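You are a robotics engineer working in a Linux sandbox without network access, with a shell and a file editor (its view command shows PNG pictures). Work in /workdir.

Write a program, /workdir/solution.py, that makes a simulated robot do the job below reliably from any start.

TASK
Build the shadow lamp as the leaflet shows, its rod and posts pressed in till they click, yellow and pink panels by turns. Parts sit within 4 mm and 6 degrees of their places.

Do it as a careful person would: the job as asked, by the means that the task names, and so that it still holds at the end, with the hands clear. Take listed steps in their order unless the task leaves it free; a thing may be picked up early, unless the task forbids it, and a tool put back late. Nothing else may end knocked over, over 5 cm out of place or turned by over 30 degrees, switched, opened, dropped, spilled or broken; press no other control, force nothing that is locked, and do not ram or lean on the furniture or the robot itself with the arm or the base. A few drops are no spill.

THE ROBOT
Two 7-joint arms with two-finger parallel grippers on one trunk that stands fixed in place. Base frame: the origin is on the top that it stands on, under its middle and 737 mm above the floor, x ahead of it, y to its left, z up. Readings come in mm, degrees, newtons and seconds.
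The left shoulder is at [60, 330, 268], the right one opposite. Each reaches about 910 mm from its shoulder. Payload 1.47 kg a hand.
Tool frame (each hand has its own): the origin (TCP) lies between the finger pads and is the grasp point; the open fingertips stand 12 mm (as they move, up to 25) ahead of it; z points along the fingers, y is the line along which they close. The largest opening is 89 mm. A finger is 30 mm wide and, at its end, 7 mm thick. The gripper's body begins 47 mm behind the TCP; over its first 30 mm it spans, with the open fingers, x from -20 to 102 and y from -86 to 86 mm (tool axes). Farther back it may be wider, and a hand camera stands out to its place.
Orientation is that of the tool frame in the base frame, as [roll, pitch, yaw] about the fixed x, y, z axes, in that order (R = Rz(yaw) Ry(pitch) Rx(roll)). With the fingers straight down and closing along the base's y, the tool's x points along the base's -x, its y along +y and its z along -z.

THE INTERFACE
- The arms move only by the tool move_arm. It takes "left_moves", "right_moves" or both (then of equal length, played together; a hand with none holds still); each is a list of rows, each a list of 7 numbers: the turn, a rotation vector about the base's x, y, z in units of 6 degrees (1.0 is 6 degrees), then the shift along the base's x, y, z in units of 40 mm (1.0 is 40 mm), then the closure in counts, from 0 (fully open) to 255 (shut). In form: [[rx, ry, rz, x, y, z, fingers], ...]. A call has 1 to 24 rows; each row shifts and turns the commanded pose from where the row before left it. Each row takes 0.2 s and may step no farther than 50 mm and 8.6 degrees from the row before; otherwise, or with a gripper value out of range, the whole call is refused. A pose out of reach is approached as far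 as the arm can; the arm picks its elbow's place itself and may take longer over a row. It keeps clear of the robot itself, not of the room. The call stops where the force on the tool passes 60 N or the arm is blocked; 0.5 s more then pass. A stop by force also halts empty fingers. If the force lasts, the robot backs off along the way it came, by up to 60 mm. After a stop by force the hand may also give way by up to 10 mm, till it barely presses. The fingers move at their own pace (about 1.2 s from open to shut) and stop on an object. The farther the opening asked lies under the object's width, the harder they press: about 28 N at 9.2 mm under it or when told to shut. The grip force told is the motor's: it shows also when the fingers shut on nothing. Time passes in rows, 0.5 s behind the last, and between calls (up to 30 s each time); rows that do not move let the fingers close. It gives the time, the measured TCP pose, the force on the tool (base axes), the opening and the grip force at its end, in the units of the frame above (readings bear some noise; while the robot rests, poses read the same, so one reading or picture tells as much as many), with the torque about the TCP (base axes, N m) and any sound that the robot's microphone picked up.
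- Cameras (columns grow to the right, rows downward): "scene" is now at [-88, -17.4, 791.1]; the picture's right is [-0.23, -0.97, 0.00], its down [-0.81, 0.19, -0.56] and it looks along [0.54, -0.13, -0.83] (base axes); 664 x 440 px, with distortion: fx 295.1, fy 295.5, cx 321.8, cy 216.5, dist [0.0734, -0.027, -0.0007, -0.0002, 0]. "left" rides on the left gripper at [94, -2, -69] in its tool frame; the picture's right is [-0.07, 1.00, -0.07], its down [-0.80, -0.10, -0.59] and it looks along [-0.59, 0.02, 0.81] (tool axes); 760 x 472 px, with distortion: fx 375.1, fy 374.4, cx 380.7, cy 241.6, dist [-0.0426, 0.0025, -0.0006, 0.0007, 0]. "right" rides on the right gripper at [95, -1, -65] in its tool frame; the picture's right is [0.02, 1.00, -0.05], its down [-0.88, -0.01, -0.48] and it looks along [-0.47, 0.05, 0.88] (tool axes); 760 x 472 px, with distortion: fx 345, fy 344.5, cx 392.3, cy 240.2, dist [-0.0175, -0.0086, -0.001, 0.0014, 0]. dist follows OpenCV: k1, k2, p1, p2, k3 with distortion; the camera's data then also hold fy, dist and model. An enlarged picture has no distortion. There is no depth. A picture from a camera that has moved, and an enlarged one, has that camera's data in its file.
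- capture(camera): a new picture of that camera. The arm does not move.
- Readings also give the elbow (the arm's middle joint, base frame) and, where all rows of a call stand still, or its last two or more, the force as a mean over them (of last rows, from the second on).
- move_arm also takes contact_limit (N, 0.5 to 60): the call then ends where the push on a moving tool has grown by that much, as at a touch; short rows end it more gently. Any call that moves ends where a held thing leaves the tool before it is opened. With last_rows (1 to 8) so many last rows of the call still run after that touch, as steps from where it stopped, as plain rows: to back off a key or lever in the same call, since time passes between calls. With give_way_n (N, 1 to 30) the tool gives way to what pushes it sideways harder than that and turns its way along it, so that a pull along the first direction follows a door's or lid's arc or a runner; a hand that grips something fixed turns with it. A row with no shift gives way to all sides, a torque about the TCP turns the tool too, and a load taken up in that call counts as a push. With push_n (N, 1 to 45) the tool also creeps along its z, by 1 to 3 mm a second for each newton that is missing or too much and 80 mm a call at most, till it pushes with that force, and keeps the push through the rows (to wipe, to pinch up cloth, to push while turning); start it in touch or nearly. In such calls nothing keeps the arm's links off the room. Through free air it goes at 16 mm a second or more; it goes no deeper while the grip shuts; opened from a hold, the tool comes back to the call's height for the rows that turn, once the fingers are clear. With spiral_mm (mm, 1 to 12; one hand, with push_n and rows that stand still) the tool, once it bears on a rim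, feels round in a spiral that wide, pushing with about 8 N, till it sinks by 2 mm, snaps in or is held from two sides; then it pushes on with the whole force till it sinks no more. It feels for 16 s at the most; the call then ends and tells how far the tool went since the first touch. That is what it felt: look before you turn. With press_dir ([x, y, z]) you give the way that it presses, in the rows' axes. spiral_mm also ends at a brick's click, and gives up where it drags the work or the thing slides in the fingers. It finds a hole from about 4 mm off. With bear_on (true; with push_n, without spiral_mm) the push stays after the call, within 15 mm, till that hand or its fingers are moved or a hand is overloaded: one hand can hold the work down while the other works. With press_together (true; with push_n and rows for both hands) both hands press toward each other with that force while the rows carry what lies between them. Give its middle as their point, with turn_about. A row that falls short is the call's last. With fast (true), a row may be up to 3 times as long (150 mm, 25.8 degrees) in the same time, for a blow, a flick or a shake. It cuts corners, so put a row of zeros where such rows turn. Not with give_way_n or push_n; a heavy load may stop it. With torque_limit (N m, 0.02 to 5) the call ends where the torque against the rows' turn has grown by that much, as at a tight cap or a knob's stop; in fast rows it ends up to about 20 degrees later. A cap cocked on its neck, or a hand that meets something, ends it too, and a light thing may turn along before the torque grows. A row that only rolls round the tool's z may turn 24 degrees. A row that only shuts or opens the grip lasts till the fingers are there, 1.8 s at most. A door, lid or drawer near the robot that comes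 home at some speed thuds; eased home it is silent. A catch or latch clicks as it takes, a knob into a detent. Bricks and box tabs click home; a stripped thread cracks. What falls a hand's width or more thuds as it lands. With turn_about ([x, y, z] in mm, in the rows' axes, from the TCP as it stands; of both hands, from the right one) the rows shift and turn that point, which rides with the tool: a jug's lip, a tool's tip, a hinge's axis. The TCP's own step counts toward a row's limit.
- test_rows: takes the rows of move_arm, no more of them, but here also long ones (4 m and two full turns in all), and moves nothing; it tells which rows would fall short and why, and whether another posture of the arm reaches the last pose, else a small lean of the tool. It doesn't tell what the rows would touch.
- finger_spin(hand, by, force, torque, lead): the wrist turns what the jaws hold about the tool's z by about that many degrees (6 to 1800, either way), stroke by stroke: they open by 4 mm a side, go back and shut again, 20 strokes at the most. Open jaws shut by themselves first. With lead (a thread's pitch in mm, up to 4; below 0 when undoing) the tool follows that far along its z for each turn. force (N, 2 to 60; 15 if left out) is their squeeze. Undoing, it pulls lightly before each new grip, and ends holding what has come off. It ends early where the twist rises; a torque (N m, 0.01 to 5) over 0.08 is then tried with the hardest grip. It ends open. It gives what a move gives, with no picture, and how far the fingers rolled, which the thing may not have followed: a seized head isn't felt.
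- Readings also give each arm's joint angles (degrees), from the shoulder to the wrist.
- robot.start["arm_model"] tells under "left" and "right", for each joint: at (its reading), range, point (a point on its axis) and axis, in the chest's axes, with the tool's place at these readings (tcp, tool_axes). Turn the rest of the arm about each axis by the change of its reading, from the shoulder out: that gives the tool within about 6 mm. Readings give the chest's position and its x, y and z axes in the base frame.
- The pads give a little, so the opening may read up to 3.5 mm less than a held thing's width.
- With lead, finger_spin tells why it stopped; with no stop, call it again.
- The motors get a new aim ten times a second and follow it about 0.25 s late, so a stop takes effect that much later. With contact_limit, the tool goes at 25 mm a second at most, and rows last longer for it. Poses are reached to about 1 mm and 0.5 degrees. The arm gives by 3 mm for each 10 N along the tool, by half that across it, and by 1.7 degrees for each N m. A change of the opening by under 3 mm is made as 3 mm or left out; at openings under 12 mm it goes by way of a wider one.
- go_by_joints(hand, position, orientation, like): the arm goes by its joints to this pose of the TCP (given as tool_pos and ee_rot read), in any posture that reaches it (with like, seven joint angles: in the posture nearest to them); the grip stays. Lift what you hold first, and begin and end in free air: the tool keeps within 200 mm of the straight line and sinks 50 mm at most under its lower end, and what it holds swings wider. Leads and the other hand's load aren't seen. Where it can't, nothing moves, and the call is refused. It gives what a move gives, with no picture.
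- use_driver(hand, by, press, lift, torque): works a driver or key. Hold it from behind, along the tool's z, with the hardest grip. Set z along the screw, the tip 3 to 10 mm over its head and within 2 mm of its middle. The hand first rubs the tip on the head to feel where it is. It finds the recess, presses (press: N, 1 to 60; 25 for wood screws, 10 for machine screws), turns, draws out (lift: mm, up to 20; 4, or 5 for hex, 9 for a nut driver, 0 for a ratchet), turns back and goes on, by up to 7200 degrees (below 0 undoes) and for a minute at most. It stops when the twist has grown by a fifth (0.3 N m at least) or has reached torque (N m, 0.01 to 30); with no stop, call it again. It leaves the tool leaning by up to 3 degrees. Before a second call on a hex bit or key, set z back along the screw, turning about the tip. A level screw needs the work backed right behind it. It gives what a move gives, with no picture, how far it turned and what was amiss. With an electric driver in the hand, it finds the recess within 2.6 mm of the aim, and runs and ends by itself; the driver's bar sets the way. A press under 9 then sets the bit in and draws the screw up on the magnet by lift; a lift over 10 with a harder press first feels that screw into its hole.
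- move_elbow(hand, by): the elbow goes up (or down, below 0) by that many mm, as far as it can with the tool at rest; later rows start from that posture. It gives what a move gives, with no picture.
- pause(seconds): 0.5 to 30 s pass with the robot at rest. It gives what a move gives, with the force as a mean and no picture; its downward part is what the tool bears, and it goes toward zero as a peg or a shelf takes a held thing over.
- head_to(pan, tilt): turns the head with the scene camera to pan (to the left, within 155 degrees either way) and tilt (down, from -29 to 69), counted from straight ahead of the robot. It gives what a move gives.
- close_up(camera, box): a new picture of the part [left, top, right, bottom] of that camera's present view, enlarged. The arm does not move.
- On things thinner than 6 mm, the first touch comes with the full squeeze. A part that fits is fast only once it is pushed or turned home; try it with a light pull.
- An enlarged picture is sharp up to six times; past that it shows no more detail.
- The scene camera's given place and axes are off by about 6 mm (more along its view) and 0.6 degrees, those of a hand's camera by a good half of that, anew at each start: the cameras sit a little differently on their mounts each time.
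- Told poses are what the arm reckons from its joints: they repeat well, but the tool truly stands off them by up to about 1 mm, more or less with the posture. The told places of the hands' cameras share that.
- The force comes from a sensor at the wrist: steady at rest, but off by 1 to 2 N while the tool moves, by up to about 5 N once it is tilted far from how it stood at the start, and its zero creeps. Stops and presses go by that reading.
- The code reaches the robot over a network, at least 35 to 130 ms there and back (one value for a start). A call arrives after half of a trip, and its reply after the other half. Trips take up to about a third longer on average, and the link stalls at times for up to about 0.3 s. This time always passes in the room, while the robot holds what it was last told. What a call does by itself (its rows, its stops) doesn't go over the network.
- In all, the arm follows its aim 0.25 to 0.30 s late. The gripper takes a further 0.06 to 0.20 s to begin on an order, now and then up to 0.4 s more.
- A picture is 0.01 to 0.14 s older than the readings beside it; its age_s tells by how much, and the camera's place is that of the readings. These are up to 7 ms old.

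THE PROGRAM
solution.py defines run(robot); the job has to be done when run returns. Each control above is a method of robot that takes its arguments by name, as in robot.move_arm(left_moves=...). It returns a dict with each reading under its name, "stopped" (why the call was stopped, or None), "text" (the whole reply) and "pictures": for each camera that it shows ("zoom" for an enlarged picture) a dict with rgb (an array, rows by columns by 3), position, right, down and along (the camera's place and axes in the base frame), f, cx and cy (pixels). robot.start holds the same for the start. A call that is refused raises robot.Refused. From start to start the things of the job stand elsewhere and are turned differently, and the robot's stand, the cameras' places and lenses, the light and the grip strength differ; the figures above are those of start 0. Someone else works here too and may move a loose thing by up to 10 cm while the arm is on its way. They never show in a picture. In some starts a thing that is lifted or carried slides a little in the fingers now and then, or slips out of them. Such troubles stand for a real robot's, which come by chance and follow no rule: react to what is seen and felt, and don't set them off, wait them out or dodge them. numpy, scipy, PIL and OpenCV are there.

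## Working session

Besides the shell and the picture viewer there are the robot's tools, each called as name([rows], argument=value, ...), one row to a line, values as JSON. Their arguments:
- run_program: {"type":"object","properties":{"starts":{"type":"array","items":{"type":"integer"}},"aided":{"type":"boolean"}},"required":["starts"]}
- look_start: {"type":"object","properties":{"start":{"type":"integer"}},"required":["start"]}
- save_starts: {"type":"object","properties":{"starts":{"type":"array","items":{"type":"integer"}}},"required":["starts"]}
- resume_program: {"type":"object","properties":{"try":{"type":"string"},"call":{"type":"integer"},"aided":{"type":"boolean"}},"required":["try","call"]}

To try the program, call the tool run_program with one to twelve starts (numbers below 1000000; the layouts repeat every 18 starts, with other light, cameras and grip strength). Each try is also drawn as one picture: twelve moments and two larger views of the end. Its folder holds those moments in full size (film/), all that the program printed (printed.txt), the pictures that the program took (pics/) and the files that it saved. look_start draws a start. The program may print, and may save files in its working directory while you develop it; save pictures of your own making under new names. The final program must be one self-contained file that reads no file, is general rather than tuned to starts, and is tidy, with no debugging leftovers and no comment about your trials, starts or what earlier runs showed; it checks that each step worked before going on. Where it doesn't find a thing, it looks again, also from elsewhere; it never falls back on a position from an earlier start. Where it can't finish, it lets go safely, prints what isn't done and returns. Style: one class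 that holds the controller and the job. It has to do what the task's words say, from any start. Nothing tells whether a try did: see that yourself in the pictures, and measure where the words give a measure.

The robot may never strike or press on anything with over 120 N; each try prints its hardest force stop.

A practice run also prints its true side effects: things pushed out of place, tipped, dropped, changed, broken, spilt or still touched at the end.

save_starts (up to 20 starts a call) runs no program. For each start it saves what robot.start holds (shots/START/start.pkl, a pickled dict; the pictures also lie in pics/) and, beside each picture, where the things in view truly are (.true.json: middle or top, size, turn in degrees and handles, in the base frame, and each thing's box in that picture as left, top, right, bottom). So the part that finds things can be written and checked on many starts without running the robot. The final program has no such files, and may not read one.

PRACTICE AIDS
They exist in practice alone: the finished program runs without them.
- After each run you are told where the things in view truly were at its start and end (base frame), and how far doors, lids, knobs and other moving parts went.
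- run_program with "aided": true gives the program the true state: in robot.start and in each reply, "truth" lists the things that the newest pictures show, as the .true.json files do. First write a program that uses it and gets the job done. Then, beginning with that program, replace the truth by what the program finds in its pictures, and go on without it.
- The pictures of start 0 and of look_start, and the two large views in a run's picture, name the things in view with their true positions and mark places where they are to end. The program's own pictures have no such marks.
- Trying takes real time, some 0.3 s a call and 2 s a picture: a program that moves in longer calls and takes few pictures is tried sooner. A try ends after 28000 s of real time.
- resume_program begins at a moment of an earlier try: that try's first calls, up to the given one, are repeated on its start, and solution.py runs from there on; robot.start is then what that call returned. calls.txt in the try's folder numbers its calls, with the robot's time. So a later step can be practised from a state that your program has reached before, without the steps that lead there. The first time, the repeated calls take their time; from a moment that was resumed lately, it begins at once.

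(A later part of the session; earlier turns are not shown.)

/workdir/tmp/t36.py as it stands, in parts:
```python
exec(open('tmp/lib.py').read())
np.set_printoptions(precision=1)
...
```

run_program(starts=[53,56,37,39,41,43,45,47], aided=true)

```text
start 53: the program ran to its end; ended at 1474 s after 903 calls; force stops 0; side effects: none; picture: runs/035_start53/film.png
truly, at the start (base frame, mm): white light ring middle [684.0, -316.0, 14.0], turned -64.0 degrees; shadow drum middle [619.0, -262.0, 47.0], turned -154.0 degrees; yellow lamp panel middle [834.0, -240.0, 73.0], turned -2.0 degrees; pink lamp panel middle [729.0, -121.0, 73.0], turned 173.0 degrees; yellow lamp panel middle [837.0, -57.0, 73.0], turned -176.0 degrees; pink lamp panel middle [823.0, -155.0, 73.0], turned 167.0 degrees; yellow lamp panel middle [736.0, -237.0, 73.0], turned 178.0 degrees; pink lamp panel middle [755.0, -27.0, 73.0], turned 4.0 degrees; lamp roof middle [280.0, -65.0, 32.0], turned 57.0 degrees; brass pivot rod middle [397.0, -183.0, 65.0], turned 60.0 degrees; bamboo post middle [242.0, -276.0, 84.0], turned -83.0 degrees; bamboo post middle [272.0, -259.0, 84.0], turned -85.0 degrees; bamboo post middle [330.0, -273.0, 84.0], turned 57.0 degrees; bamboo post middle [226.0, -208.0, 84.0], turned -136.0 degrees; bamboo post middle [290.0, -210.0, 84.0], turned 124.0 degrees; bamboo post middle [372.0, -208.0, 84.0], turned -137.0 degrees
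truly, at the end (base frame, mm): white light ring middle [542.0, -124.0, 38.0], turned -80.0 degrees; shadow drum middle [543.0, -124.0, 109.0], turned -126.0 degrees; yellow lamp panel middle [834.0, -240.0, 73.0], turned -2.0 degrees; pink lamp panel middle [729.0, -121.0, 73.0], turned 173.0 degrees; yellow lamp panel middle [837.0, -57.0, 73.0], turned -176.0 degrees; pink lamp panel middle [823.0, -155.0, 73.0], turned 167.0 degrees; yellow lamp panel middle [736.0, -237.0, 73.0], turned 178.0 degrees; pink lamp panel middle [755.0, -27.0, 73.0], turned 4.0 degrees; lamp roof middle [280.0, -65.0, 32.0], turned 57.0 degrees; bamboo post middle [153.0, -391.0, -3.0], turned -165.0 degrees; bamboo post middle [502.0, -189.0, 96.0], turned -100.0 degrees; bamboo post middle [506.0, -56.0, 96.0], turned 73.0 degrees; bamboo post middle [466.0, -122.0, 96.0], turned -121.0 degrees; bamboo post middle [578.0, -191.0, 96.0], turned 109.0 degrees; bamboo post middle [619.0, -126.0, 96.0], turned -138.0 degrees
Trouble with part 2 of 16: dropped on purpose.
Trouble with part 9 of 16: dropped on purpose.
Trouble with part 9 of 16: no hand can get at it.
Trouble with part 9 of 16: no hand can get at it.
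Trouble with part 9 of 16: the fingers met something.
Trouble with part 9 of 16: no hand can get at it.
Trouble with part 9 of 16: no hand can get at it.
Trouble with part 9 of 16: no hand can get at it.
Trouble with part 9 of 16: no hand can get at it.
Not done: 1 x post, 3 x yellow panel, 3 x pink panel, 1 x roof (no hand can get at it).
built 8 fails 10 real 1892

start 56: the program ran to its end; ended at 2495 s after 1578 calls; force stops 0; side effects: none; picture: runs/035_start56/film.png
truly, at the start (base frame, mm): white light ring middle [486.0, -297.0, 14.0], turned 109.0 degrees; shadow drum middle [608.0, -259.0, 46.0], turned 18.0 degrees; yellow lamp panel middle [699.0, -28.0, 71.0], turned -178.0 degrees; pink lamp panel middle [702.0, -124.0, 71.0], turned -178.0 degrees; yellow lamp panel middle [706.0, -219.0, 71.0], turned -178.0 degrees; pink lamp panel middle [783.0, -36.0, 71.0], turned -174.0 degrees; yellow lamp panel middle [790.0, -99.0, 71.0], turned -161.0 degrees; pink lamp panel middle [787.0, -236.0, 71.0], turned -170.0 degrees; lamp roof middle [244.0, -107.0, 31.0], turned -108.0 degrees; brass pivot rod middle [368.0, -175.0, 63.0], turned -121.0 degrees; bamboo post middle [223.0, -292.0, 82.0], turned -21.0 degrees; bamboo post middle [250.0, -291.0, 82.0], turned 77.0 degrees; bamboo post middle [330.0, -254.0, 82.0], turned -139.0 degrees; bamboo post middle [216.0, -206.0, 82.0], turned -122.0 degrees; bamboo post middle [247.0, -219.0, 82.0], turned -178.0 degrees; bamboo post middle [354.0, -203.0, 82.0], turned -13.0 degrees
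truly, at the end (base frame, mm): white light ring middle [518.0, -118.0, 37.0], turned 142.0 degrees; shadow drum middle [518.0, -118.0, 106.0], turned 152.0 degrees; yellow lamp panel middle [519.0, -54.0, 83.0], turned 179.0 degrees; pink lamp panel middle [517.0, -183.0, 83.0], turned 179.0 degrees; yellow lamp panel middle [574.0, -152.0, 83.0], turned -121.0 degrees; pink lamp panel middle [463.0, -86.0, 83.0], turned -121.0 degrees; yellow lamp panel middle [462.0, -149.0, 83.0], turned 119.0 degrees; pink lamp panel middle [576.0, -88.0, 83.0], turned 119.0 degrees; lamp roof middle [519.0, -118.0, 186.0], turned -121.0 degrees; brass pivot rod middle [519.0, -118.0, 75.0], turned -42.0 degrees; bamboo post middle [480.0, -182.0, 94.0], turned 6.0 degrees; bamboo post middle [483.0, -53.0, 94.0], turned 104.0 degrees; bamboo post middle [555.0, -184.0, 94.0], turned -143.0 degrees; bamboo post middle [444.0, -117.0, 94.0], turned -111.0 degrees; bamboo post middle [557.0, -55.0, 94.0], turned -166.0 degrees; bamboo post middle [593.0, -120.0, 94.0], turned -17.0 degrees
Trouble with part 1 of 16: dropped on purpose.
Trouble with part 1 of 16: the fingers missed it.
Trouble with part 1 of 16: the fingers missed it.
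Trouble with part 2 of 16: dropped on purpose.
Trouble with part 4 of 16: dropped on purpose.
Trouble with part 11 of 16: dropped on purpose.
Trouble with part 13 of 16: it is not where it was.
Trouble with part 15 of 16: the fingers missed it.
Trouble with part 15 of 16: the fingers missed it.
Trouble with part 13 of 16: the base is not where it was.
Trouble with part 13 of 16: the base is not where it was.
Trouble with part 13 of 16: the base is not where it was.
Trouble with part 16 of 16: dropped on purpose.
The lamp is built.
built 16 fails 13 real 3055

start 37: the program ran to its end; ended at 1118 s after 878 calls; force stops 0; side effects: none; picture: runs/035_start37/film.png
truly, at the start (base frame, mm): white light ring middle [470.0, -126.0, 17.0], turned -130.0 degrees; shadow drum middle [572.0, -11.0, 49.0], turned 70.0 degrees; yellow lamp panel middle [524.0, 185.0, 74.0], turned -126.0 degrees; pink lamp panel middle [453.0, 239.0, 74.0], turned -129.0 degrees; yellow lamp panel middle [514.0, 317.0, 74.0], turned -120.0 degrees; pink lamp panel middle [673.0, 207.0, 74.0], turned -126.0 degrees; yellow lamp panel middle [601.0, 226.0, 74.0], turned -133.0 degrees; pink lamp panel middle [621.0, 95.0, 74.0], turned -133.0 degrees; lamp roof middle [193.0, -205.0, 34.0], turned 138.0 degrees; brass pivot rod middle [357.0, -113.0, 66.0], turned -7.0 degrees; bamboo post middle [323.0, -310.0, 85.0], turned 87.0 degrees; bamboo post middle [352.0, -250.0, 85.0], turned 24.0 degrees; bamboo post middle [393.0, -212.0, 85.0], turned -120.0 degrees; bamboo post middle [292.0, -237.0, 85.0], turned -20.0 degrees; bamboo post middle [329.0, -216.0, 85.0], turned 176.0 degrees; bamboo post middle [347.0, -153.0, 85.0], turned 92.0 degrees
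truly, at the end (base frame, mm): white light ring middle [412.0, 29.0, 40.0], turned -150.0 degrees; shadow drum middle [412.0, 30.0, 109.0], turned 86.0 degrees; yellow lamp panel middle [461.0, -10.0, 86.0], turned -128.0 degrees; pink lamp panel middle [403.0, -33.0, 86.0], turned 172.0 degrees; yellow lamp panel middle [352.0, 5.0, 86.0], turned 112.0 degrees; pink lamp panel middle [471.0, 52.0, 86.0], turned -68.0 degrees; yellow lamp panel middle [422.0, 92.0, 86.0], turned 172.0 degrees; pink lamp panel middle [362.0, 69.0, 86.0], turned -128.0 degrees; lamp roof middle [413.0, 29.0, 188.0], turned 172.0 degrees; brass pivot rod middle [412.0, 29.0, 78.0], turned 16.0 degrees; bamboo post middle [339.0, 40.0, 96.0], turned 137.0 degrees; bamboo post middle [485.0, 18.0, 96.0], turned 63.0 degrees; bamboo post middle [439.0, -40.0, 96.0], turned -101.0 degrees; bamboo post middle [366.0, -29.0, 96.0], turned -7.0 degrees; bamboo post middle [385.0, 98.0, 96.0], turned -164.0 degrees; bamboo post middle [458.0, 87.0, 96.0], turned 106.0 degrees
Trouble with part 2 of 16: dropped on purpose.
Trouble with part 2 of 16: the fingers missed it.
Trouble with part 15 of 16: dropped on purpose.
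The lamp is built.
built 16 fails 3 real 1616

start 39: the program ran to its end; ended at 1604 s after 1148 calls; force stops 0; side effects: none; picture: runs/035_start39/film.png
truly, at the start (base frame, mm): white light ring middle [397.0, -316.0, 20.0], turned 150.0 degrees; shadow drum middle [534.0, -320.0, 52.0], turned -63.0 degrees; yellow lamp panel middle [705.0, -75.0, 77.0], turned 178.0 degrees; pink lamp panel middle [700.0, -147.0, 77.0], turned -180.0 degrees; yellow lamp panel middle [699.0, -251.0, 77.0], turned -9.0 degrees; pink lamp panel middle [796.0, -98.0, 77.0], turned 166.0 degrees; yellow lamp panel middle [802.0, -153.0, 77.0], turned 177.0 degrees; pink lamp panel middle [798.0, -240.0, 77.0], turned 163.0 degrees; lamp roof middle [263.0, -130.0, 37.0], turned -7.0 degrees; brass pivot rod middle [407.0, -205.0, 69.0], turned 38.0 degrees; bamboo post middle [182.0, -284.0, 87.0], turned 103.0 degrees; bamboo post middle [243.0, -279.0, 87.0], turned 98.0 degrees; bamboo post middle [329.0, -268.0, 87.0], turned -43.0 degrees; bamboo post middle [227.0, -233.0, 87.0], turned -173.0 degrees; bamboo post middle [286.0, -228.0, 87.0], turned 15.0 degrees; bamboo post middle [309.0, -250.0, 87.0], turned 18.0 degrees
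truly, at the end (base frame, mm): white light ring middle [511.0, -151.0, 43.0], turned -180.0 degrees; shadow drum middle [511.0, -151.0, 111.0], turned -48.0 degrees; yellow lamp panel middle [454.0, -181.0, 88.0], turned 117.0 degrees; pink lamp panel middle [508.0, -213.0, 88.0], turned 177.0 degrees; yellow lamp panel middle [565.0, -186.0, 88.0], turned 57.0 degrees; pink lamp panel middle [568.0, -121.0, 88.0], turned 117.0 degrees; yellow lamp panel middle [514.0, -89.0, 88.0], turned 177.0 degrees; pink lamp panel middle [457.0, -116.0, 88.0], turned -123.0 degrees; lamp roof middle [510.0, -151.0, 191.0], turned -3.0 degrees; brass pivot rod middle [511.0, -151.0, 80.0], turned 54.0 degrees; bamboo post middle [545.0, -217.0, 99.0], turned 37.0 degrees; bamboo post middle [471.0, -214.0, 99.0], turned 128.0 degrees; bamboo post middle [585.0, -155.0, 99.0], turned -14.0 degrees; bamboo post middle [437.0, -148.0, 99.0], turned -161.0 degrees; bamboo post middle [477.0, -86.0, 99.0], turned 15.0 degrees; bamboo post middle [551.0, -89.0, 99.0], turned 70.0 degrees
Trouble with part 2 of 16: dropped on purpose.
Trouble with part 2 of 16: the fingers missed it.
Trouble with part 9 of 16: dropped on purpose.
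Trouble with part 9 of 16: no hand can get at it.
Trouble with part 9 of 16: no hand can get at it.
Trouble with part 10 of 16: dropped on purpose.
Trouble with part 16 of 16: dropped on purpose.
The lamp is built.
built 16 fails 7 real 2066

start 41: the program ran to its end; ended at 1333 s after 955 calls; force stops 0; side effects: none; picture: runs/035_start41/film.png
truly, at the start (base frame, mm): white light ring middle [568.0, 3.0, 18.0], turned 18.0 degrees; shadow drum middle [601.0, 228.0, 50.0], turned 81.0 degrees; yellow lamp panel middle [428.0, 350.0, 76.0], turned -95.0 degrees; pink lamp panel middle [583.0, 331.0, 76.0], turned 74.0 degrees; yellow lamp panel middle [514.0, 338.0, 76.0], turned 73.0 degrees; pink lamp panel middle [496.0, 450.0, 76.0], turned 81.0 degrees; yellow lamp panel middle [410.0, 477.0, 76.0], turned 67.0 degrees; pink lamp panel middle [635.0, 432.0, 76.0], turned -88.0 degrees; lamp roof middle [411.0, -144.0, 36.0], turned 51.0 degrees; brass pivot rod middle [509.0, 43.0, 68.0], turned 20.0 degrees; bamboo post middle [599.0, -144.0, 86.0], turned -26.0 degrees; bamboo post middle [603.0, -79.0, 86.0], turned -94.0 degrees; bamboo post middle [597.0, -58.0, 86.0], turned -135.0 degrees; bamboo post middle [519.0, -132.0, 86.0], turned 114.0 degrees; bamboo post middle [540.0, -105.0, 86.0], turned 108.0 degrees; bamboo post middle [542.0, -30.0, 86.0], turned 92.0 degrees
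truly, at the end (base frame, mm): white light ring middle [473.0, 161.0, 41.0], turned 75.0 degrees; shadow drum middle [473.0, 161.0, 111.0], turned 78.0 degrees; yellow lamp panel middle [409.0, 169.0, 87.0], turned -97.0 degrees; pink lamp panel middle [537.0, 155.0, 87.0], turned 83.0 degrees; yellow lamp panel middle [511.0, 213.0, 87.0], turned -37.0 degrees; pink lamp panel middle [434.0, 110.0, 87.0], turned 143.0 degrees; yellow lamp panel middle [498.0, 102.0, 87.0], turned 23.0 degrees; pink lamp panel middle [447.0, 221.0, 87.0], turned -157.0 degrees; lamp roof middle [473.0, 162.0, 191.0], turned 83.0 degrees; bamboo post middle [464.0, 88.0, 98.0], turned -11.0 degrees; bamboo post middle [541.0, 191.0, 98.0], turned -65.0 degrees; bamboo post middle [482.0, 236.0, 98.0], turned -151.0 degrees; bamboo post middle [413.0, 206.0, 98.0], turned 143.0 degrees; bamboo post middle [404.0, 132.0, 98.0], turned 152.0 degrees; bamboo post middle [533.0, 117.0, 98.0], turned 107.0 degrees; yellow t-shirt middle [412.0, 649.0, 32.0], its own corners (two of the hem, then the upper outer ends) [[416.0, 728.0, 2.0], [416.0, 655.0, 2.0], [308.0, 611.0, 2.0], [494.0, 694.0, 2.0]], the middle of its top edge [379.0, 568.0, 6.0], 21% lying open
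Trouble with part 2 of 16: dropped on purpose.
Trouble with part 3 of 16: dropped on purpose.
Trouble with part 13 of 16: dropped on purpose.
The lamp is built.
built 16 fails 3 real 1856

start 43: the program ran to its end; ended at 1561 s after 1036 calls; force stops 0; side effects: none; picture: runs/035_start43/film.png
truly, at the start (base frame, mm): white light ring middle [465.0, -112.0, 22.0], turned -106.0 degrees; shadow drum middle [552.0, -13.0, 55.0], turned -123.0 degrees; yellow lamp panel middle [474.0, 275.0, 81.0], turned -147.0 degrees; pink lamp panel middle [574.0, 185.0, 81.0], turned -144.0 degrees; yellow lamp panel middle [628.0, 150.0, 81.0], turned -134.0 degrees; pink lamp panel middle [557.0, 337.0, 81.0], turned -142.0 degrees; yellow lamp panel middle [695.0, 205.0, 81.0], turned -139.0 degrees; pink lamp panel middle [651.0, 250.0, 81.0], turned -130.0 degrees; lamp roof middle [158.0, -110.0, 39.0], turned 96.0 degrees; brass pivot rod middle [349.0, -61.0, 72.0], turned -42.0 degrees; bamboo post middle [253.0, -261.0, 92.0], turned 135.0 degrees; bamboo post middle [326.0, -184.0, 92.0], turned 52.0 degrees; bamboo post middle [371.0, -167.0, 92.0], turned -172.0 degrees; bamboo post middle [225.0, -231.0, 92.0], turned 80.0 degrees; bamboo post middle [292.0, -151.0, 92.0], turned -114.0 degrees; bamboo post middle [352.0, -109.0, 92.0], turned -38.0 degrees
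truly, at the end (base frame, mm): white light ring middle [409.0, 71.0, 45.0], turned -79.0 degrees; shadow drum middle [410.0, 71.0, 117.0], turned -109.0 degrees; yellow lamp panel middle [389.0, 8.0, 93.0], turned 162.0 degrees; pink lamp panel middle [342.0, 56.0, 93.0], turned 102.0 degrees; yellow lamp panel middle [475.0, 86.0, 93.0], turned -78.0 degrees; pink lamp panel middle [431.0, 134.0, 93.0], turned 162.0 degrees; yellow lamp panel middle [366.0, 121.0, 93.0], turned -138.0 degrees; pink lamp panel middle [454.0, 22.0, 93.0], turned -138.0 degrees; lamp roof middle [410.0, 71.0, 199.0], turned 162.0 degrees; brass pivot rod middle [410.0, 71.0, 84.0], turned -27.0 degrees; bamboo post middle [352.0, 20.0, 104.0], turned 149.0 degrees; bamboo post middle [425.0, -4.0, 104.0], turned 64.0 degrees; bamboo post middle [467.0, 122.0, 104.0], turned -156.0 degrees; bamboo post middle [394.0, 146.0, 104.0], turned 134.0 degrees; bamboo post middle [483.0, 47.0, 104.0], turned -105.0 degrees; bamboo post middle [337.0, 95.0, 104.0], turned 50.0 degrees
Trouble with part 2 of 16: dropped on purpose.
Trouble with part 5 of 16: dropped on purpose.
Trouble with part 11 of 16: dropped on purpose.
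Trouble with part 12 of 16: the fingers met something.
The lamp is built.
built 16 fails 4 real 2077

start 45: the program ran to its end; ended at 2267 s after 1452 calls; force stops 0; side effects: sl panel4 was dropped, not set down; picture: runs/035_start45/film.png
truly, at the start (base frame, mm): white light ring middle [440.0, -177.0, 21.0], turned 112.0 degrees; shadow drum middle [547.0, 1.0, 55.0], turned 11.0 degrees; yellow lamp panel middle [475.0, 234.0, 81.0], turned -127.0 degrees; pink lamp panel middle [545.0, 147.0, 81.0], turned -113.0 degrees; yellow lamp panel middle [676.0, 185.0, 81.0], turned 49.0 degrees; pink lamp panel middle [522.0, 340.0, 81.0], turned -141.0 degrees; yellow lamp panel middle [610.0, 137.0, 81.0], turned -135.0 degrees; pink lamp panel middle [598.0, 269.0, 81.0], turned 45.0 degrees; lamp roof middle [196.0, -146.0, 39.0], turned -120.0 degrees; brass pivot rod middle [335.0, -127.0, 72.0], turned -15.0 degrees; bamboo post middle [305.0, -311.0, 92.0], turned -41.0 degrees; bamboo post middle [368.0, -259.0, 92.0], turned -134.0 degrees; bamboo post middle [385.0, -230.0, 92.0], turned 80.0 degrees; bamboo post middle [273.0, -250.0, 92.0], turned 65.0 degrees; bamboo post middle [325.0, -210.0, 92.0], turned -145.0 degrees; bamboo post middle [320.0, -172.0, 92.0], turned 63.0 degrees
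truly, at the end (base frame, mm): white light ring middle [398.0, 32.0, 45.0], turned 147.0 degrees; shadow drum middle [284.0, 119.0, 51.0], turned -112.0 degrees; yellow lamp panel middle [449.0, -13.0, 93.0], turned -131.0 degrees; pink lamp panel middle [545.0, 147.0, 81.0], turned -113.0 degrees; yellow lamp panel middle [411.0, 98.0, 93.0], turned -11.0 degrees; pink lamp panel middle [522.0, 340.0, 81.0], turned -141.0 degrees; yellow lamp panel middle [609.0, 140.0, 81.0], turned -135.0 degrees; pink lamp panel middle [598.0, 269.0, 81.0], turned 45.0 degrees; lamp roof middle [196.0, -146.0, 39.0], turned -120.0 degrees; brass pivot rod middle [398.0, 31.0, 85.0], turned -159.0 degrees; bamboo post middle [322.0, 46.0, 104.0], turned 18.0 degrees; bamboo post middle [449.0, 90.0, 104.0], turned -105.0 degrees; bamboo post middle [373.0, 105.0, 104.0], turned 164.0 degrees; bamboo post middle [347.0, -27.0, 104.0], turned 79.0 degrees; bamboo post middle [474.0, 16.0, 104.0], turned -93.0 degrees; bamboo post middle [423.0, -42.0, 104.0], turned 1.0 degrees
Trouble with part 1 of 16: the arm was stopped on its way.
Trouble with part 1 of 16: the fingers missed it.
Trouble with part 1 of 16: no hand can get at it.
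Trouble with part 2 of 16: dropped on purpose.
Trouble with part 12 of 16: dropped on purpose.
Trouble with part 11 of 16: it was not found.
Trouble with part 11 of 16: it was not found.
Trouble with part 11 of 16: it was not found.
Trouble with part 11 of 16: it was not found.
Trouble with part 11 of 16: it was not found.
Trouble with part 11 of 16: it was not found.
Trouble with part 11 of 16: it was not found.
Trouble with part 11 of 16: it was not found.
Not done: 1 x drum, 1 x yellow panel, 3 x pink panel, 1 x roof (it was not found).
built 10 fails 14 real 2767

start 47: the program ran to its end; ended at 4799 s after 3216 calls; force stops 0; side effects: none; picture: runs/035_start47/film.png
truly, at the start (base frame, mm): white light ring middle [674.0, 345.0, 16.0], turned -81.0 degrees; shadow drum middle [648.0, 115.0, 48.0], turned 148.0 degrees; yellow lamp panel middle [450.0, 457.0, 74.0], turned 95.0 degrees; pink lamp panel middle [497.0, 359.0, 74.0], turned -106.0 degrees; yellow lamp panel middle [604.0, 455.0, 74.0], turned -110.0 degrees; pink lamp panel middle [399.0, 376.0, 74.0], turned 98.0 degrees; yellow lamp panel middle [544.0, 447.0, 74.0], turned -91.0 degrees; pink lamp panel middle [596.0, 346.0, 74.0], turned -83.0 degrees; lamp roof middle [397.0, -152.0, 33.0], turned 106.0 degrees; brass pivot rod middle [514.0, 21.0, 66.0], turned 160.0 degrees; bamboo post middle [602.0, -179.0, 84.0], turned -112.0 degrees; bamboo post middle [605.0, -117.0, 84.0], turned 137.0 degrees; bamboo post middle [593.0, -33.0, 84.0], turned 7.0 degrees; bamboo post middle [523.0, -149.0, 84.0], turned 18.0 degrees; bamboo post middle [557.0, -67.0, 84.0], turned -125.0 degrees; bamboo post middle [539.0, -42.0, 84.0], turned 31.0 degrees
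truly, at the end (base frame, mm): white light ring middle [516.0, 207.0, 39.0], turned -123.0 degrees; shadow drum middle [516.0, 207.0, 109.0], turned 128.0 degrees; yellow lamp panel middle [436.0, 517.0, 5.0], turned 79.0 degrees; pink lamp panel middle [548.0, 445.0, 11.0], turned -102.0 degrees; yellow lamp panel middle [662.0, 551.0, 2.0], turned -101.0 degrees; pink lamp panel middle [417.0, 430.0, 3.0], turned 72.0 degrees; yellow lamp panel middle [591.0, 488.0, 24.0], turned -105.0 degrees; pink lamp panel middle [602.0, 340.0, 7.0], turned -81.0 degrees; lamp roof middle [430.0, -111.0, 33.0], turned 100.0 degrees; bamboo post middle [589.0, 225.0, 96.0], turned 98.0 degrees; bamboo post middle [608.0, -122.0, 10.0], turned 128.0 degrees; bamboo post middle [443.0, 189.0, 96.0], turned -65.0 degrees; bamboo post middle [537.0, 279.0, 96.0], turned -133.0 degrees; bamboo post middle [568.0, 153.0, 96.0], turned -131.0 degrees; bamboo post middle [495.0, 135.0, 96.0], turned 98.0 degrees; leaflet middle [229.0, 216.0, 127.0], turned 86.0 degrees
Trouble with part 1 of 16: dropped on purpose.
Trouble with part 1 of 16: it did not click.
Trouble with part 1 of 16: the fingers missed it.
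Trouble with part 1 of 16: the fingers missed it.
Trouble with part 1 of 16: the fingers missed it.
Trouble with part 8 of 16: it is not where it was.
Trouble with part 8 of 16: dropped on purpose.
Trouble with part 8 of 16: the fingers missed it.
Trouble with part 9 of 16: no hand can get at it.
Trouble with part 9 of 16: no hand can get at it.
Trouble with part 9 of 16: no hand can get at it.
Trouble with part 9 of 16: no hand can get at it.
Trouble with part 9 of 16: no hand can get at it.
Trouble with part 9 of 16: it was not found.
Trouble with part 9 of 16: no hand can get at it.
Trouble with part 9 of 16: no hand can get at it.
Not done: 1 x post, 3 x yellow panel, 3 x pink panel, 1 x roof (no hand can get at it).
built 8 fails 17 real 5469
```

```bash
cd /workdir && grep -E "PLAN|FAIL|SETDOWN|DROPPED| ev |STOP" runs/035_start47/log.txt | grep -v "snap" | cut -c1-135 | head -70
```

```text
[74] PLAN rod  [514.9  21.7   5.2] left tilt 0 spin -2 gap 19.2 reach 116 cost 3 t=113 real=162
[92] DROPPED rod 3 [501.1  79.8 185.9]
[92] FAIL dropped on purpose
[196] PLAN rod SIDE [609.8 -38.3  32. ] right tilt 22 spin 128 gap -1.3 reach 53 cost 90 t=332 real=448
[206]     pick [584.6 -23.6  50. ] F [ 0.1 -0.3  1.4] w 14.8 STOP
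[213] PLAN rod  [ 330.1 -111.3  314.1] left tilt -13 spin 11 gap 40.0 reach 92 cost 4 t=371 real=494
[271] FAIL it did not click
[369] PLAN rod SIDE [475.6 155.4 134.8] left tilt -49 spin 53 gap 14.0 reach 65 cost 384 t=589 real=794
[383] FAIL the fingers missed it
[618] PLAN rod SIDE [624.9  15.   14.7] right tilt 1 spin 54 gap 1.2 reach 49 cost 58 t=957 real=1228
[629] FAIL the fingers missed it
[856] PLAN rod SIDE [625.2  15.1  14.6] left tilt 1 spin 114 gap 0.6 reach 60 cost 72 t=1302 real=1603
[869] FAIL the fingers missed it
[1098] PLAN rod SIDE [502.8 196.3 134.9] left tilt -47 spin 34 gap 40.0 reach 43 cost 301 t=1672 real=1992
[1114] PLAN rod  [331.7 -84.  311.8] right tilt -21 spin -9 gap 36.4 reach 51 cost 6 t=1708 real=2032
[1146]     lower [-0.3  1.1  1.4] F [-0.3 -0.3  0.6] w 5.6 STOP
[1153] PLAN ring  [746.6 363.8   5.6] left tilt 30 spin 10 gap 21.8 reach 56 cost 13 t=1752 real=2103
[1188] PLAN drum  [703.3 134.3   5.3] left tilt 10 spin -39 gap 40.0 reach 76 cost 6 t=1800 real=2160
[1217] PLAN post SIDE [ 646.3 -147.6   13.7] right tilt 6 spin 23 gap 21.6 reach 105 cost 8 t=1832 real=2204
[1228]     pick [ 596.9 -183.4   29.6] F [-0.5 -0.2  0.5] w 18.7 STOP
[1235] PLAN post  [ 330.3 -127.2  293.3] left tilt -12 spin 23 gap 40.0 reach 82 cost 4 t=1871 real=2248
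[1265]     lower [-0.1 -1.4  1.7] F [0.1 0.4 0.4] w 9.5 STOP
[1273] PLAN post SIDE [ 511.4 -195.7   -2. ] right tilt -0 spin 47 gap 31.8 reach 118 cost 14 t=1912 real=2313
[1283]     pick [ 479.6 -244.7   20. ] F [-0.2 -0.4  0.9] w 18.4 STOP
[1290] PLAN post  [ 330.2 -127.6  293.6] left tilt -0 spin 7 gap 40.0 reach 82 cost 4 t=1952 real=2352
[1317]     lower [-1.8  0.4  1.5] F [0.3 0.3 0.8] w 9.2 STOP
[1325] PLAN post SIDE [581.3   9.4  20.1] left tilt 1 spin 82 gap 4.4 reach 103 cost 33 t=1990 real=2412
[1335]     pick [558.  -13.3  38.9] F [-0.4  0.7  0.9] w 19.3 STOP
[1341] PLAN post  [330.4 -92.6 313.9] right tilt -39 spin -42 gap 40.0 reach 90 cost 7 t=2025 real=2450
[1378]     lower [ 0.2 -0.1  0.9] F [-0.2 -0.4  0.9] w 9.5 STOP
[1386] PLAN post SIDE [597.8 -28.3   9.6] right tilt 0 spin -37 gap 4.3 reach 117 cost 34 t=2074 real=2521
[1395]     pick [538.4 -23.6  31.8] F [-0.2 -0.7  0.8] w 19.3 STOP
[1402] PLAN post  [ 329.8 -128.   293.6] left tilt 6 spin 0 gap 40.0 reach 80 cost 5 t=2108 real=2560
[1431]     lower [ 0.9 -0.2  2.7] F [ 0.5 -0.3  0.3] w 9.5 STOP
[1439] PLAN post SIDE [597.5 -28.4   9.9] left tilt 0 spin 31 gap 4.5 reach 111 cost 35 t=2147 real=2625
[1443] FAIL it is not where it was
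[1617] PLAN post SIDE [629.9  38.6   8.1] right tilt -1 spin 51 gap 6.9 reach 70 cost 70 t=2408 real=2883
[1627]     pick [616.2 -30.9  31.5] F [-0.3 -0.6  0.9] w 18.4 STOP
[1634] PLAN post  [ 329.4 -135.1  284.4] left tilt -11 spin 23 gap 30.9 reach 81 cost 5 t=2449 real=2918
[1651]   ev None | thud
[1652] DROPPED post 3 [419.6 163.4 362.7]
[1652] FAIL dropped on purpose
[1840] PLAN post SIDE [440.2 143.5  10.2] left tilt 17 spin 5 gap 1.4 reach 81 cost 141 t=2737 real=3195
[1850]     pick [444.8 132.1  37.4] F [0.5 0.1 0.3] w 18.7 STOP
[1852]   ev stopped in row 2 (left hand): the held thing left the tool; the commanded pose is now the measured one | None
[1852]     grip [444.7 132.   41.2] F [0.6 0.  1.2] w 0.0 STOP
[1852] FAIL the fingers missed it
[2038] PLAN post SIDE [443.9 146.6  10.4] right tilt 18 spin 113 gap 1.8 reach 83 cost 161 t=3032 real=3491
[2046]     pick [505.7  96.1  36.1] F [ 0.4 -0.1  0.7] w 18.4 STOP
[2053] PLAN post  [ 329.9 -130.7  271.4] left tilt 11 spin 2 gap 21.7 reach 75 cost 6 t=3070 real=3526
[2082]     lower [0.7 0.1 1.4] F [-0.2  0.   0.4] w 9.5 STOP
[2090] FAIL no hand can get at it
[2234] FAIL no hand can get at it
[2391] FAIL no hand can get at it
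[2552] FAIL no hand can get at it
[2720] FAIL no hand can get at it
[2894] FAIL it was not found
[3038] FAIL no hand can get at it
[3214] FAIL no hand can get at it
[3214] FAIL no hand can get at it
```

View /workdir/runs/035_start47/film.png

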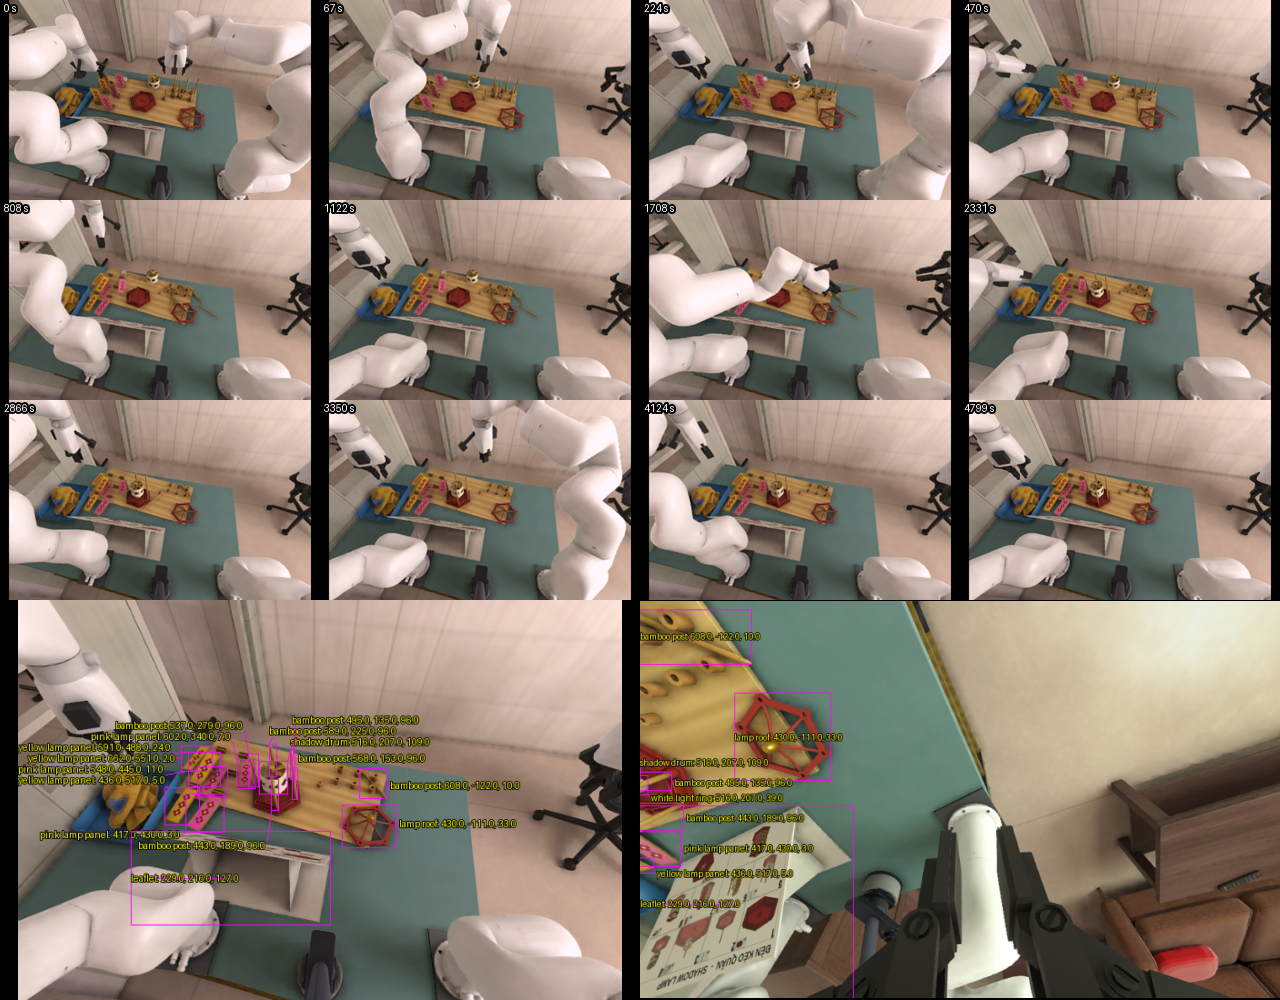

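```bash
cd /workdir && python - <<'EOF'
exec(open('tmp/lib.py').read())
np.set_printoptions(precision=0)
M=pickle.load(open('runs/035_start47/marks.pkl','rb'))
seen={}
for n,t,hand,tool,w,load,T in M['hist']:
    if n>1110: break
    out=[]
    for name,c,tilt in T:
        L=seen.setdefault(name,[])
        if not any(np.linalg.norm(np.subtract(c,o))<6 for o in L):
            if n>60: out.append(f'{name.split()[-1]}{np.array(c)}t{tilt}')
            L.append(c)
    if out: print(n,round(t),hand,tool[:3,3],round(w),load,*out[:9])
EOF
awk -F'[][]' '$2>=225 && $2<=272 || $2>=369 && $2<=384' runs/035_start47/log.txt | cut -c1-200
```

```text
90 157 left [512.  21. 138.] 6 rod rod[514.  20.  78.]t0
91 159 left [501.  80. 185.] 14 rod rod[558.  -8.  21.]t77 post[584. -45.  84.]t9
92 161 left [501.  80. 186.] 0 rod post[582. -66.  10.]t90 post[ 468. -261.   -1.]t90 post[480. -69.  10.]t90
209 361 right [585. -24.  63.] 6 rod rod[559.  -8.  33.]t77
210 366 right [ 330. -100.  350.] 6 rod rod[329. -58. 344.]t115
229 390 left [327.  -3. 382.] 6 rod rod[329. -57. 356.]t115
230 394 left [486. 166. 171.] 6 rod rod[487. 167. 111.]t180
236 397 left [485. 165. 165.] 6 rod rod[486. 167. 105.]t179
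237 398 left [484. 167. 151.] 6 rod rod[486. 168.  91.]t179
243 405 left [485. 166. 137.] 6 rod rod[486. 167.  77.]t179
247 410 left [484. 166. 136.] 15 None rod[481. 161.  77.]t173
378 606 left [513. 198. 148.] 14 None panel[588. 330.  77.]t14
379 606 left [500. 200. 123.] 14 None ring[745. 364.  16.]t0 drum[702. 135.  48.]t0 panel[479. 503.  18.]t107 panel[530. 420.  36.]t103 panel[645. 529.  17.]t98 panel[417. 427.   5.]t96 panel[584. 485.  34.]t78 panel[600. 343.  20.]t86 roof[ 429. -110.   33.]t0
380 608 left [506. 198. 136.] 14 None panel[436. 516.   5.]t96 panel[548. 445.  11.]t90 panel[662. 550.   2.]t90 panel[591. 488.  24.]t104 post[ 583. -194.    6.]t96 post[ 607. -122.   10.]t90 post[519. -26.  10.]t90 post[527. -48.  19.]t91
1110 1697 left [529. 212. 126.] 6 rod rod[510. 202.  89.]t171
[228]   seat spin 59 gap 40.0 reach 117
[230]   at [485.1 165.7 171.2] err [ 0.  -0.1  0.1  0.3  0.4  0.1] J [ 12   1  10 125   0  54  59] w 5.6
[233]   fit sight_seat sup 0.75 n 792 strain 2.1 d [-0.  -0.   0.1 -0.4  0.1 -0.6] 
[234]   fit views_from_head sup 0.79 n 714 strain 0.5 d [-0.1 -0.1 -0.  -0.2  0.1  0.7] 
[234]   fit hand rod sup 0.61 n 152 strain 1.3 d [-0.2 -0.6 -0.   0.2  0.2 -0.2] est-true [-1.3 -0.6  0.3] tilt 0.7/180
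[243]     lower [0.6 0.2 0.3] F [-0.5 -0.2  2.4] w 5.6 
[250]   fit views_from_head sup 0.77 n 701 strain 0.5 d [-0.1 -0.1 -0.  -0.1  0.1  0.7] 
[250]   sits rod True [ 1.2  1.6 -0.  -0.5  0.2 -0.4]
[265]     press [489.7 164.4 160.2] F [-1.8 -3.2 31.9] w 0.0 
[266]     press [489.6 164.1 160.1] F [-1.7 -3.5 34.8] w 0.0 
[267]     press [488.7 163.7 159.9] F [-1.5 -3.1 36.3] w 0.0 
[268]     press [489.  163.5 159.8] F [-2.3 -4.  39.4] w 0.0 
[269]     press [489.8 163.8 159.8] F [-2.3 -4.5 42.3] w 0.0 
[271] FAIL it did not click
[271] RECOVER
[369] INSPECT rod 0.55 [0.74, 0.73, 0.74, 0.74, 0.74, 0.7, 0.7, 0.7, 0.7, 0.68] True [480.7 161.3  75.2] est-true [ 0.7 -0.7 -1.8] tilt 172.5/172
[369] found roo61@398,-153 dru72@649,114 rin61@675,344 pin63@498,359 yel64@544,446 yel63@451,456 pin63@597,345 yel62@605,454 pin61@400,376 pos55@603,-180 pos48@605,-118 pos48@540,-43 pos54@511,-195L p
[369] PLAN rod SIDE [475.6 155.4 134.8] left tilt -49 spin 53 gap 14.0 reach 65 cost 384 t=589 real=794
[373]   at [530.4 233.9 273.1] err [ 0.1 -0.1 -0.  -0.7  0.6  0.4] J [-15  24  11  86  32 102  48] w 14.0
[375]   fit sight_part rod sup 0.58 n 66 strain 3.8 d [ 1.2 -0.8  0.   2.3  3.5  2. ] est-true [3.9 4.  0.5] tilt 171.0/172
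[383] FAIL the fingers missed it
[383] RECOVER
```

```bash
cd /workdir && echo "chance drops:"; for f in runs/02[2-9]_start*/log.txt runs/03*_start*/log.txt; do awk -v f=$f '/PLAN/{p=$3" "$4} /left the tool/{getline a; if (a !~ /grip /) print f,$1,p}' $f; done | cut -c6-60 | head -20; echo; grep -hE "INSPECT (rod|post).*True" runs/03[1-5]_start*/log.txt | python -c "
import sys,re
for l in sys.stdin:
    s=eval(re.search(r' (\[0\.[^\]]*\]) True',l)[1]);a,b=max(s[:5]),max(s[5:]);m=re.search(r'est-true \[(.*?)\] tilt (\S+)',l)
    if m: print(l.split()[2],round(max(a,b),2),round(abs(a-b),2),'e',round(max(abs(float(x)) for x in m[1].split())),m[2],end=' | ')
" | cut -c1-2600; echo; awk -F'[][]' '$2<=300' runs/035_start56/log.txt | grep -E "PLAN|sight_part|pick|FAIL" | cut -c1-150 | sed -n '4,14p';  awk -F'[][]' '$2<=400' runs/035_start45/log.txt | grep -E "PLAN|sight_part|pick|FAIL" | cut -c1-150 | sed -n '4,12p'
```

```text
chance drops:
024_start0/log.txt [520] yellow panel
024_start27/log.txt [549] pink panel
029_start36/log.txt [91] rod [
035_start45/log.txt [90] rod [

rod 0.67 0.05 e 2 90.5/90 | post 0.51 0.02 e 282 150.4/0 | post 0.52 0.03 e 153 149.8/0 | post 0.56 0.04 e 155 150.1/0 | post 0.51 0.03 e 150 150.1/0 | post 0.55 0.04 e 150 150.0/0 | rod 0.68 0.05 e 2 89.8/90 | rod 0.6 0.03 e 2 89.4/90 | rod 0.59 0.04 e 2 89.4/90 | rod 0.6 0.03 e 2 89.5/90 | rod 0.59 0.03 e 2 89.5/90 | post 0.67 0.13 e 1 96.0/96 | post 0.64 0.1 e 1 85.8/86 | post 0.72 0.1 e 2 87.0/87 | post 0.68 0.13 e 1 102.9/103 | rod 0.61 0.01 e 3 89.3/90 | rod 0.62 0.03 e 3 89.3/90 | rod 0.61 0.03 e 3 89.2/90 | rod 0.6 0.03 e 3 89.3/90 | rod 0.59 0.01 e 3 88.2/90 | rod 0.61 0.01 e 3 89.3/90 | rod 0.61 0.01 e 3 89.4/90 | post 0.68 0.12 e 1 89.9/90 | post 0.67 0.12 e 0 90.0/90 | post 0.64 0.11 e 0 89.9/90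 | post 0.7 0.15 e 0 97.3/97 | rod 0.63 0.0 e 3 90.4/90 | rod 0.72 0.06 e 2 172.6/173 | post 0.66 0.11 e 1 89.9/90 | rod 0.67 0.03 e 2 89.5/90 | post 0.65 0.13 e 1 90.0/90 | post 0.72 0.15 e 1 96.9/97 | rod 0.7 0.12 e 2 68.1/68 | rod 0.78 0.06 e 0 5.6/6 | post 0.62 0.08 e 2 89.9/90 | post 0.64 0.09 e 2 89.9/90 | post 0.62 0.09 e 1 90.0/90 | post 0.72 0.13 e 2 90.2/90 | rod 0.68 0.04 e 1 89.9/90 | rod 0.69 0.04 e 0 89.9/90 | rod 0.7 0.07 e 1 89.8/90 | post 0.72 0.14 e 0 76.7/77 | post 0.72 0.11 e 1 90.0/90 | post 0.65 0.13 e 1 89.9/90 | post 0.6 0.16 e 0 90.0/90 | rod 0.63 0.01 e 2 101.9/77 | post 0.73 0.13 e 1 90.0/90 | post 0.54 0.02 e 1 89.1/90 | post 0.66 0.22 e 1 90.0/90 | rod 0.74 0.04 e 2 172.5/172 | post 0.65 0.07 e 1 91.0/91 | post 0.73 0.15 e 1 90.0/90 | post 0.66 0.11 e 1 96.1/96 | post 0.65 0.08 e 1 90.0/90 | post 0.64 0.14 e 0 90.1/90 | post 0.69 0.16 e 2 90.0/90 | rod 0.57 0.01 e 246 90.8/171 | post 0.64 0.06 e 1 91.0/91 | post 0.72 0.13 e 1 89.9/90 | post 0.65 0.1 e 0 90.0/90 | post 0.68 0.13 e 1 96.1/96 | rod 0.55 0.01 e 246 90.7/171 | post 0.73 0.14 e 1 89.9/90 | post 0.65 0.05 e 1 91.0/91 | post 0.64 0.08 e 1 90.1/90 | post 0.67 0.11 e 1 96.2/96 | post 0.66 0.16 e 1 90.0/90 | post 0.64 0.11 e 1 90.0/90 | rod 0.75 0.06 e 1 170.8/171 | post 0.56 0.05 e 1 89.2/90 | post 0.62 0.14 e 1 90.2/90 | post 0.62 0.09 e 1 89.9/90 | post 0.63 0.12 e 1 90.0/90 | post 0.62 0.07 e 1 89.9/90 | post 0.53 0.09 e 0 89.7/90 | post 0.61 0.09 e 1 89.3/90 | post 0.63 0.13 e 0 90.1/90 | post 0.54 0.11 e 1 89.2/90 | post 0.64 0.13 e 0 90.0/90 | post 0.63 0.12 e 1 89.2/90 | post 0.63 0.1 e 0 90.6/90 | post 0.62 0.1 e 2 90.5/90 | post 0.61 0.09 e 2 89.5/90 | post 0.62 0.12 e 1 91.0/90 | post 0.62 0.1 e 2 89.5/90 | post 0.62 0.1 e 1 90.7/90 | post 0.61 0.09 e 2 90.2/90 | post 0.61 0.11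 e 1 90.7/90 | rod 0.69 0.06 e 3 89.6/90 | rod 0.68 0.06 e 3 89.7/90 | rod 0.72 0

[149] PLAN rod SIDE [ 366.9 -174.6    2.4] right tilt 17 spin 105 gap 3.9 reach 100 cost 154 t=264 real=380
[155]   fit sight_part rod sup 0.57 n 63 strain 0.7 d [-0.4 -0.1  0.1 -0.   0.2  1.2] est-true [-0.3 -0.1 -1.5] tilt 89.2/90
[159]     pick [ 389.9 -228.5   33.3] F [-0.2  0.5  1. ] w 14.4 STOP
[161] FAIL the fingers missed it
[222] PLAN rod SIDE [ 367.  -174.9    2.7] right tilt 17 spin 104 gap 4.4 reach 99 cost 107 t=403 real=545
[228]   fit sight_part rod sup 0.57 n 66 strain 0.5 d [-0.5 -0.2  0.1 -0.3 -0.1  0.4] est-true [-0.1 -1.2 -2. ] tilt 89.2/90
[234]     pick [ 386.7 -216.1   33.4] F [0.4 0.3 1.2] w 14.1 STOP
[236] FAIL the fingers missed it
[299] PLAN rod SIDE [ 367.1 -175.1    2. ] right tilt 18 spin 110 gap 2.6 reach 91 cost 196 t=547 real=706
[150] PLAN rod SIDE [ 335.1 -125.4   12.2] right tilt -0 spin 104 gap 3.0 reach 97 cost 274 t=258 real=380
[154]   fit sight_part rod sup 0.70 n 69 strain 0.9 d [-0.4 -0.4  0.1 -0.1 -0.5 -1.1] est-true [ 0.7 -1.  -1.1] tilt 89.3/90
[158]     pick [ 386.4 -170.4   37.8] F [-0.5  0.1  0.9] w 14.8 STOP
[160] FAIL the fingers missed it
[219] FAIL no hand can get at it
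[281] PLAN post  [ 385.7 -228.8   10.3] right tilt 0 spin 33 gap 13.8 reach 106 cost 2 t=508 real=690
[286]   fit sight_part post sup 0.78 n 88 strain 0.6 d [ 0.1 -0.  -0.  -1.  -0.7  0. ] est-true [-0.6  0.2 -0.1] tilt 0.2/0
[300] PLAN post  [ 320.  -171.6   10.3] right tilt -0 spin 64 gap 19.4 reach 75 cost 2 t=546 real=735
[305]   fit sight_part post sup 0.68 n 100 strain 0.7 d [ 0.2  0.   0.  -0.4 -0.5  0. ] est-true [-0.3 -0.3 -0.2] tilt 0.2/0
```

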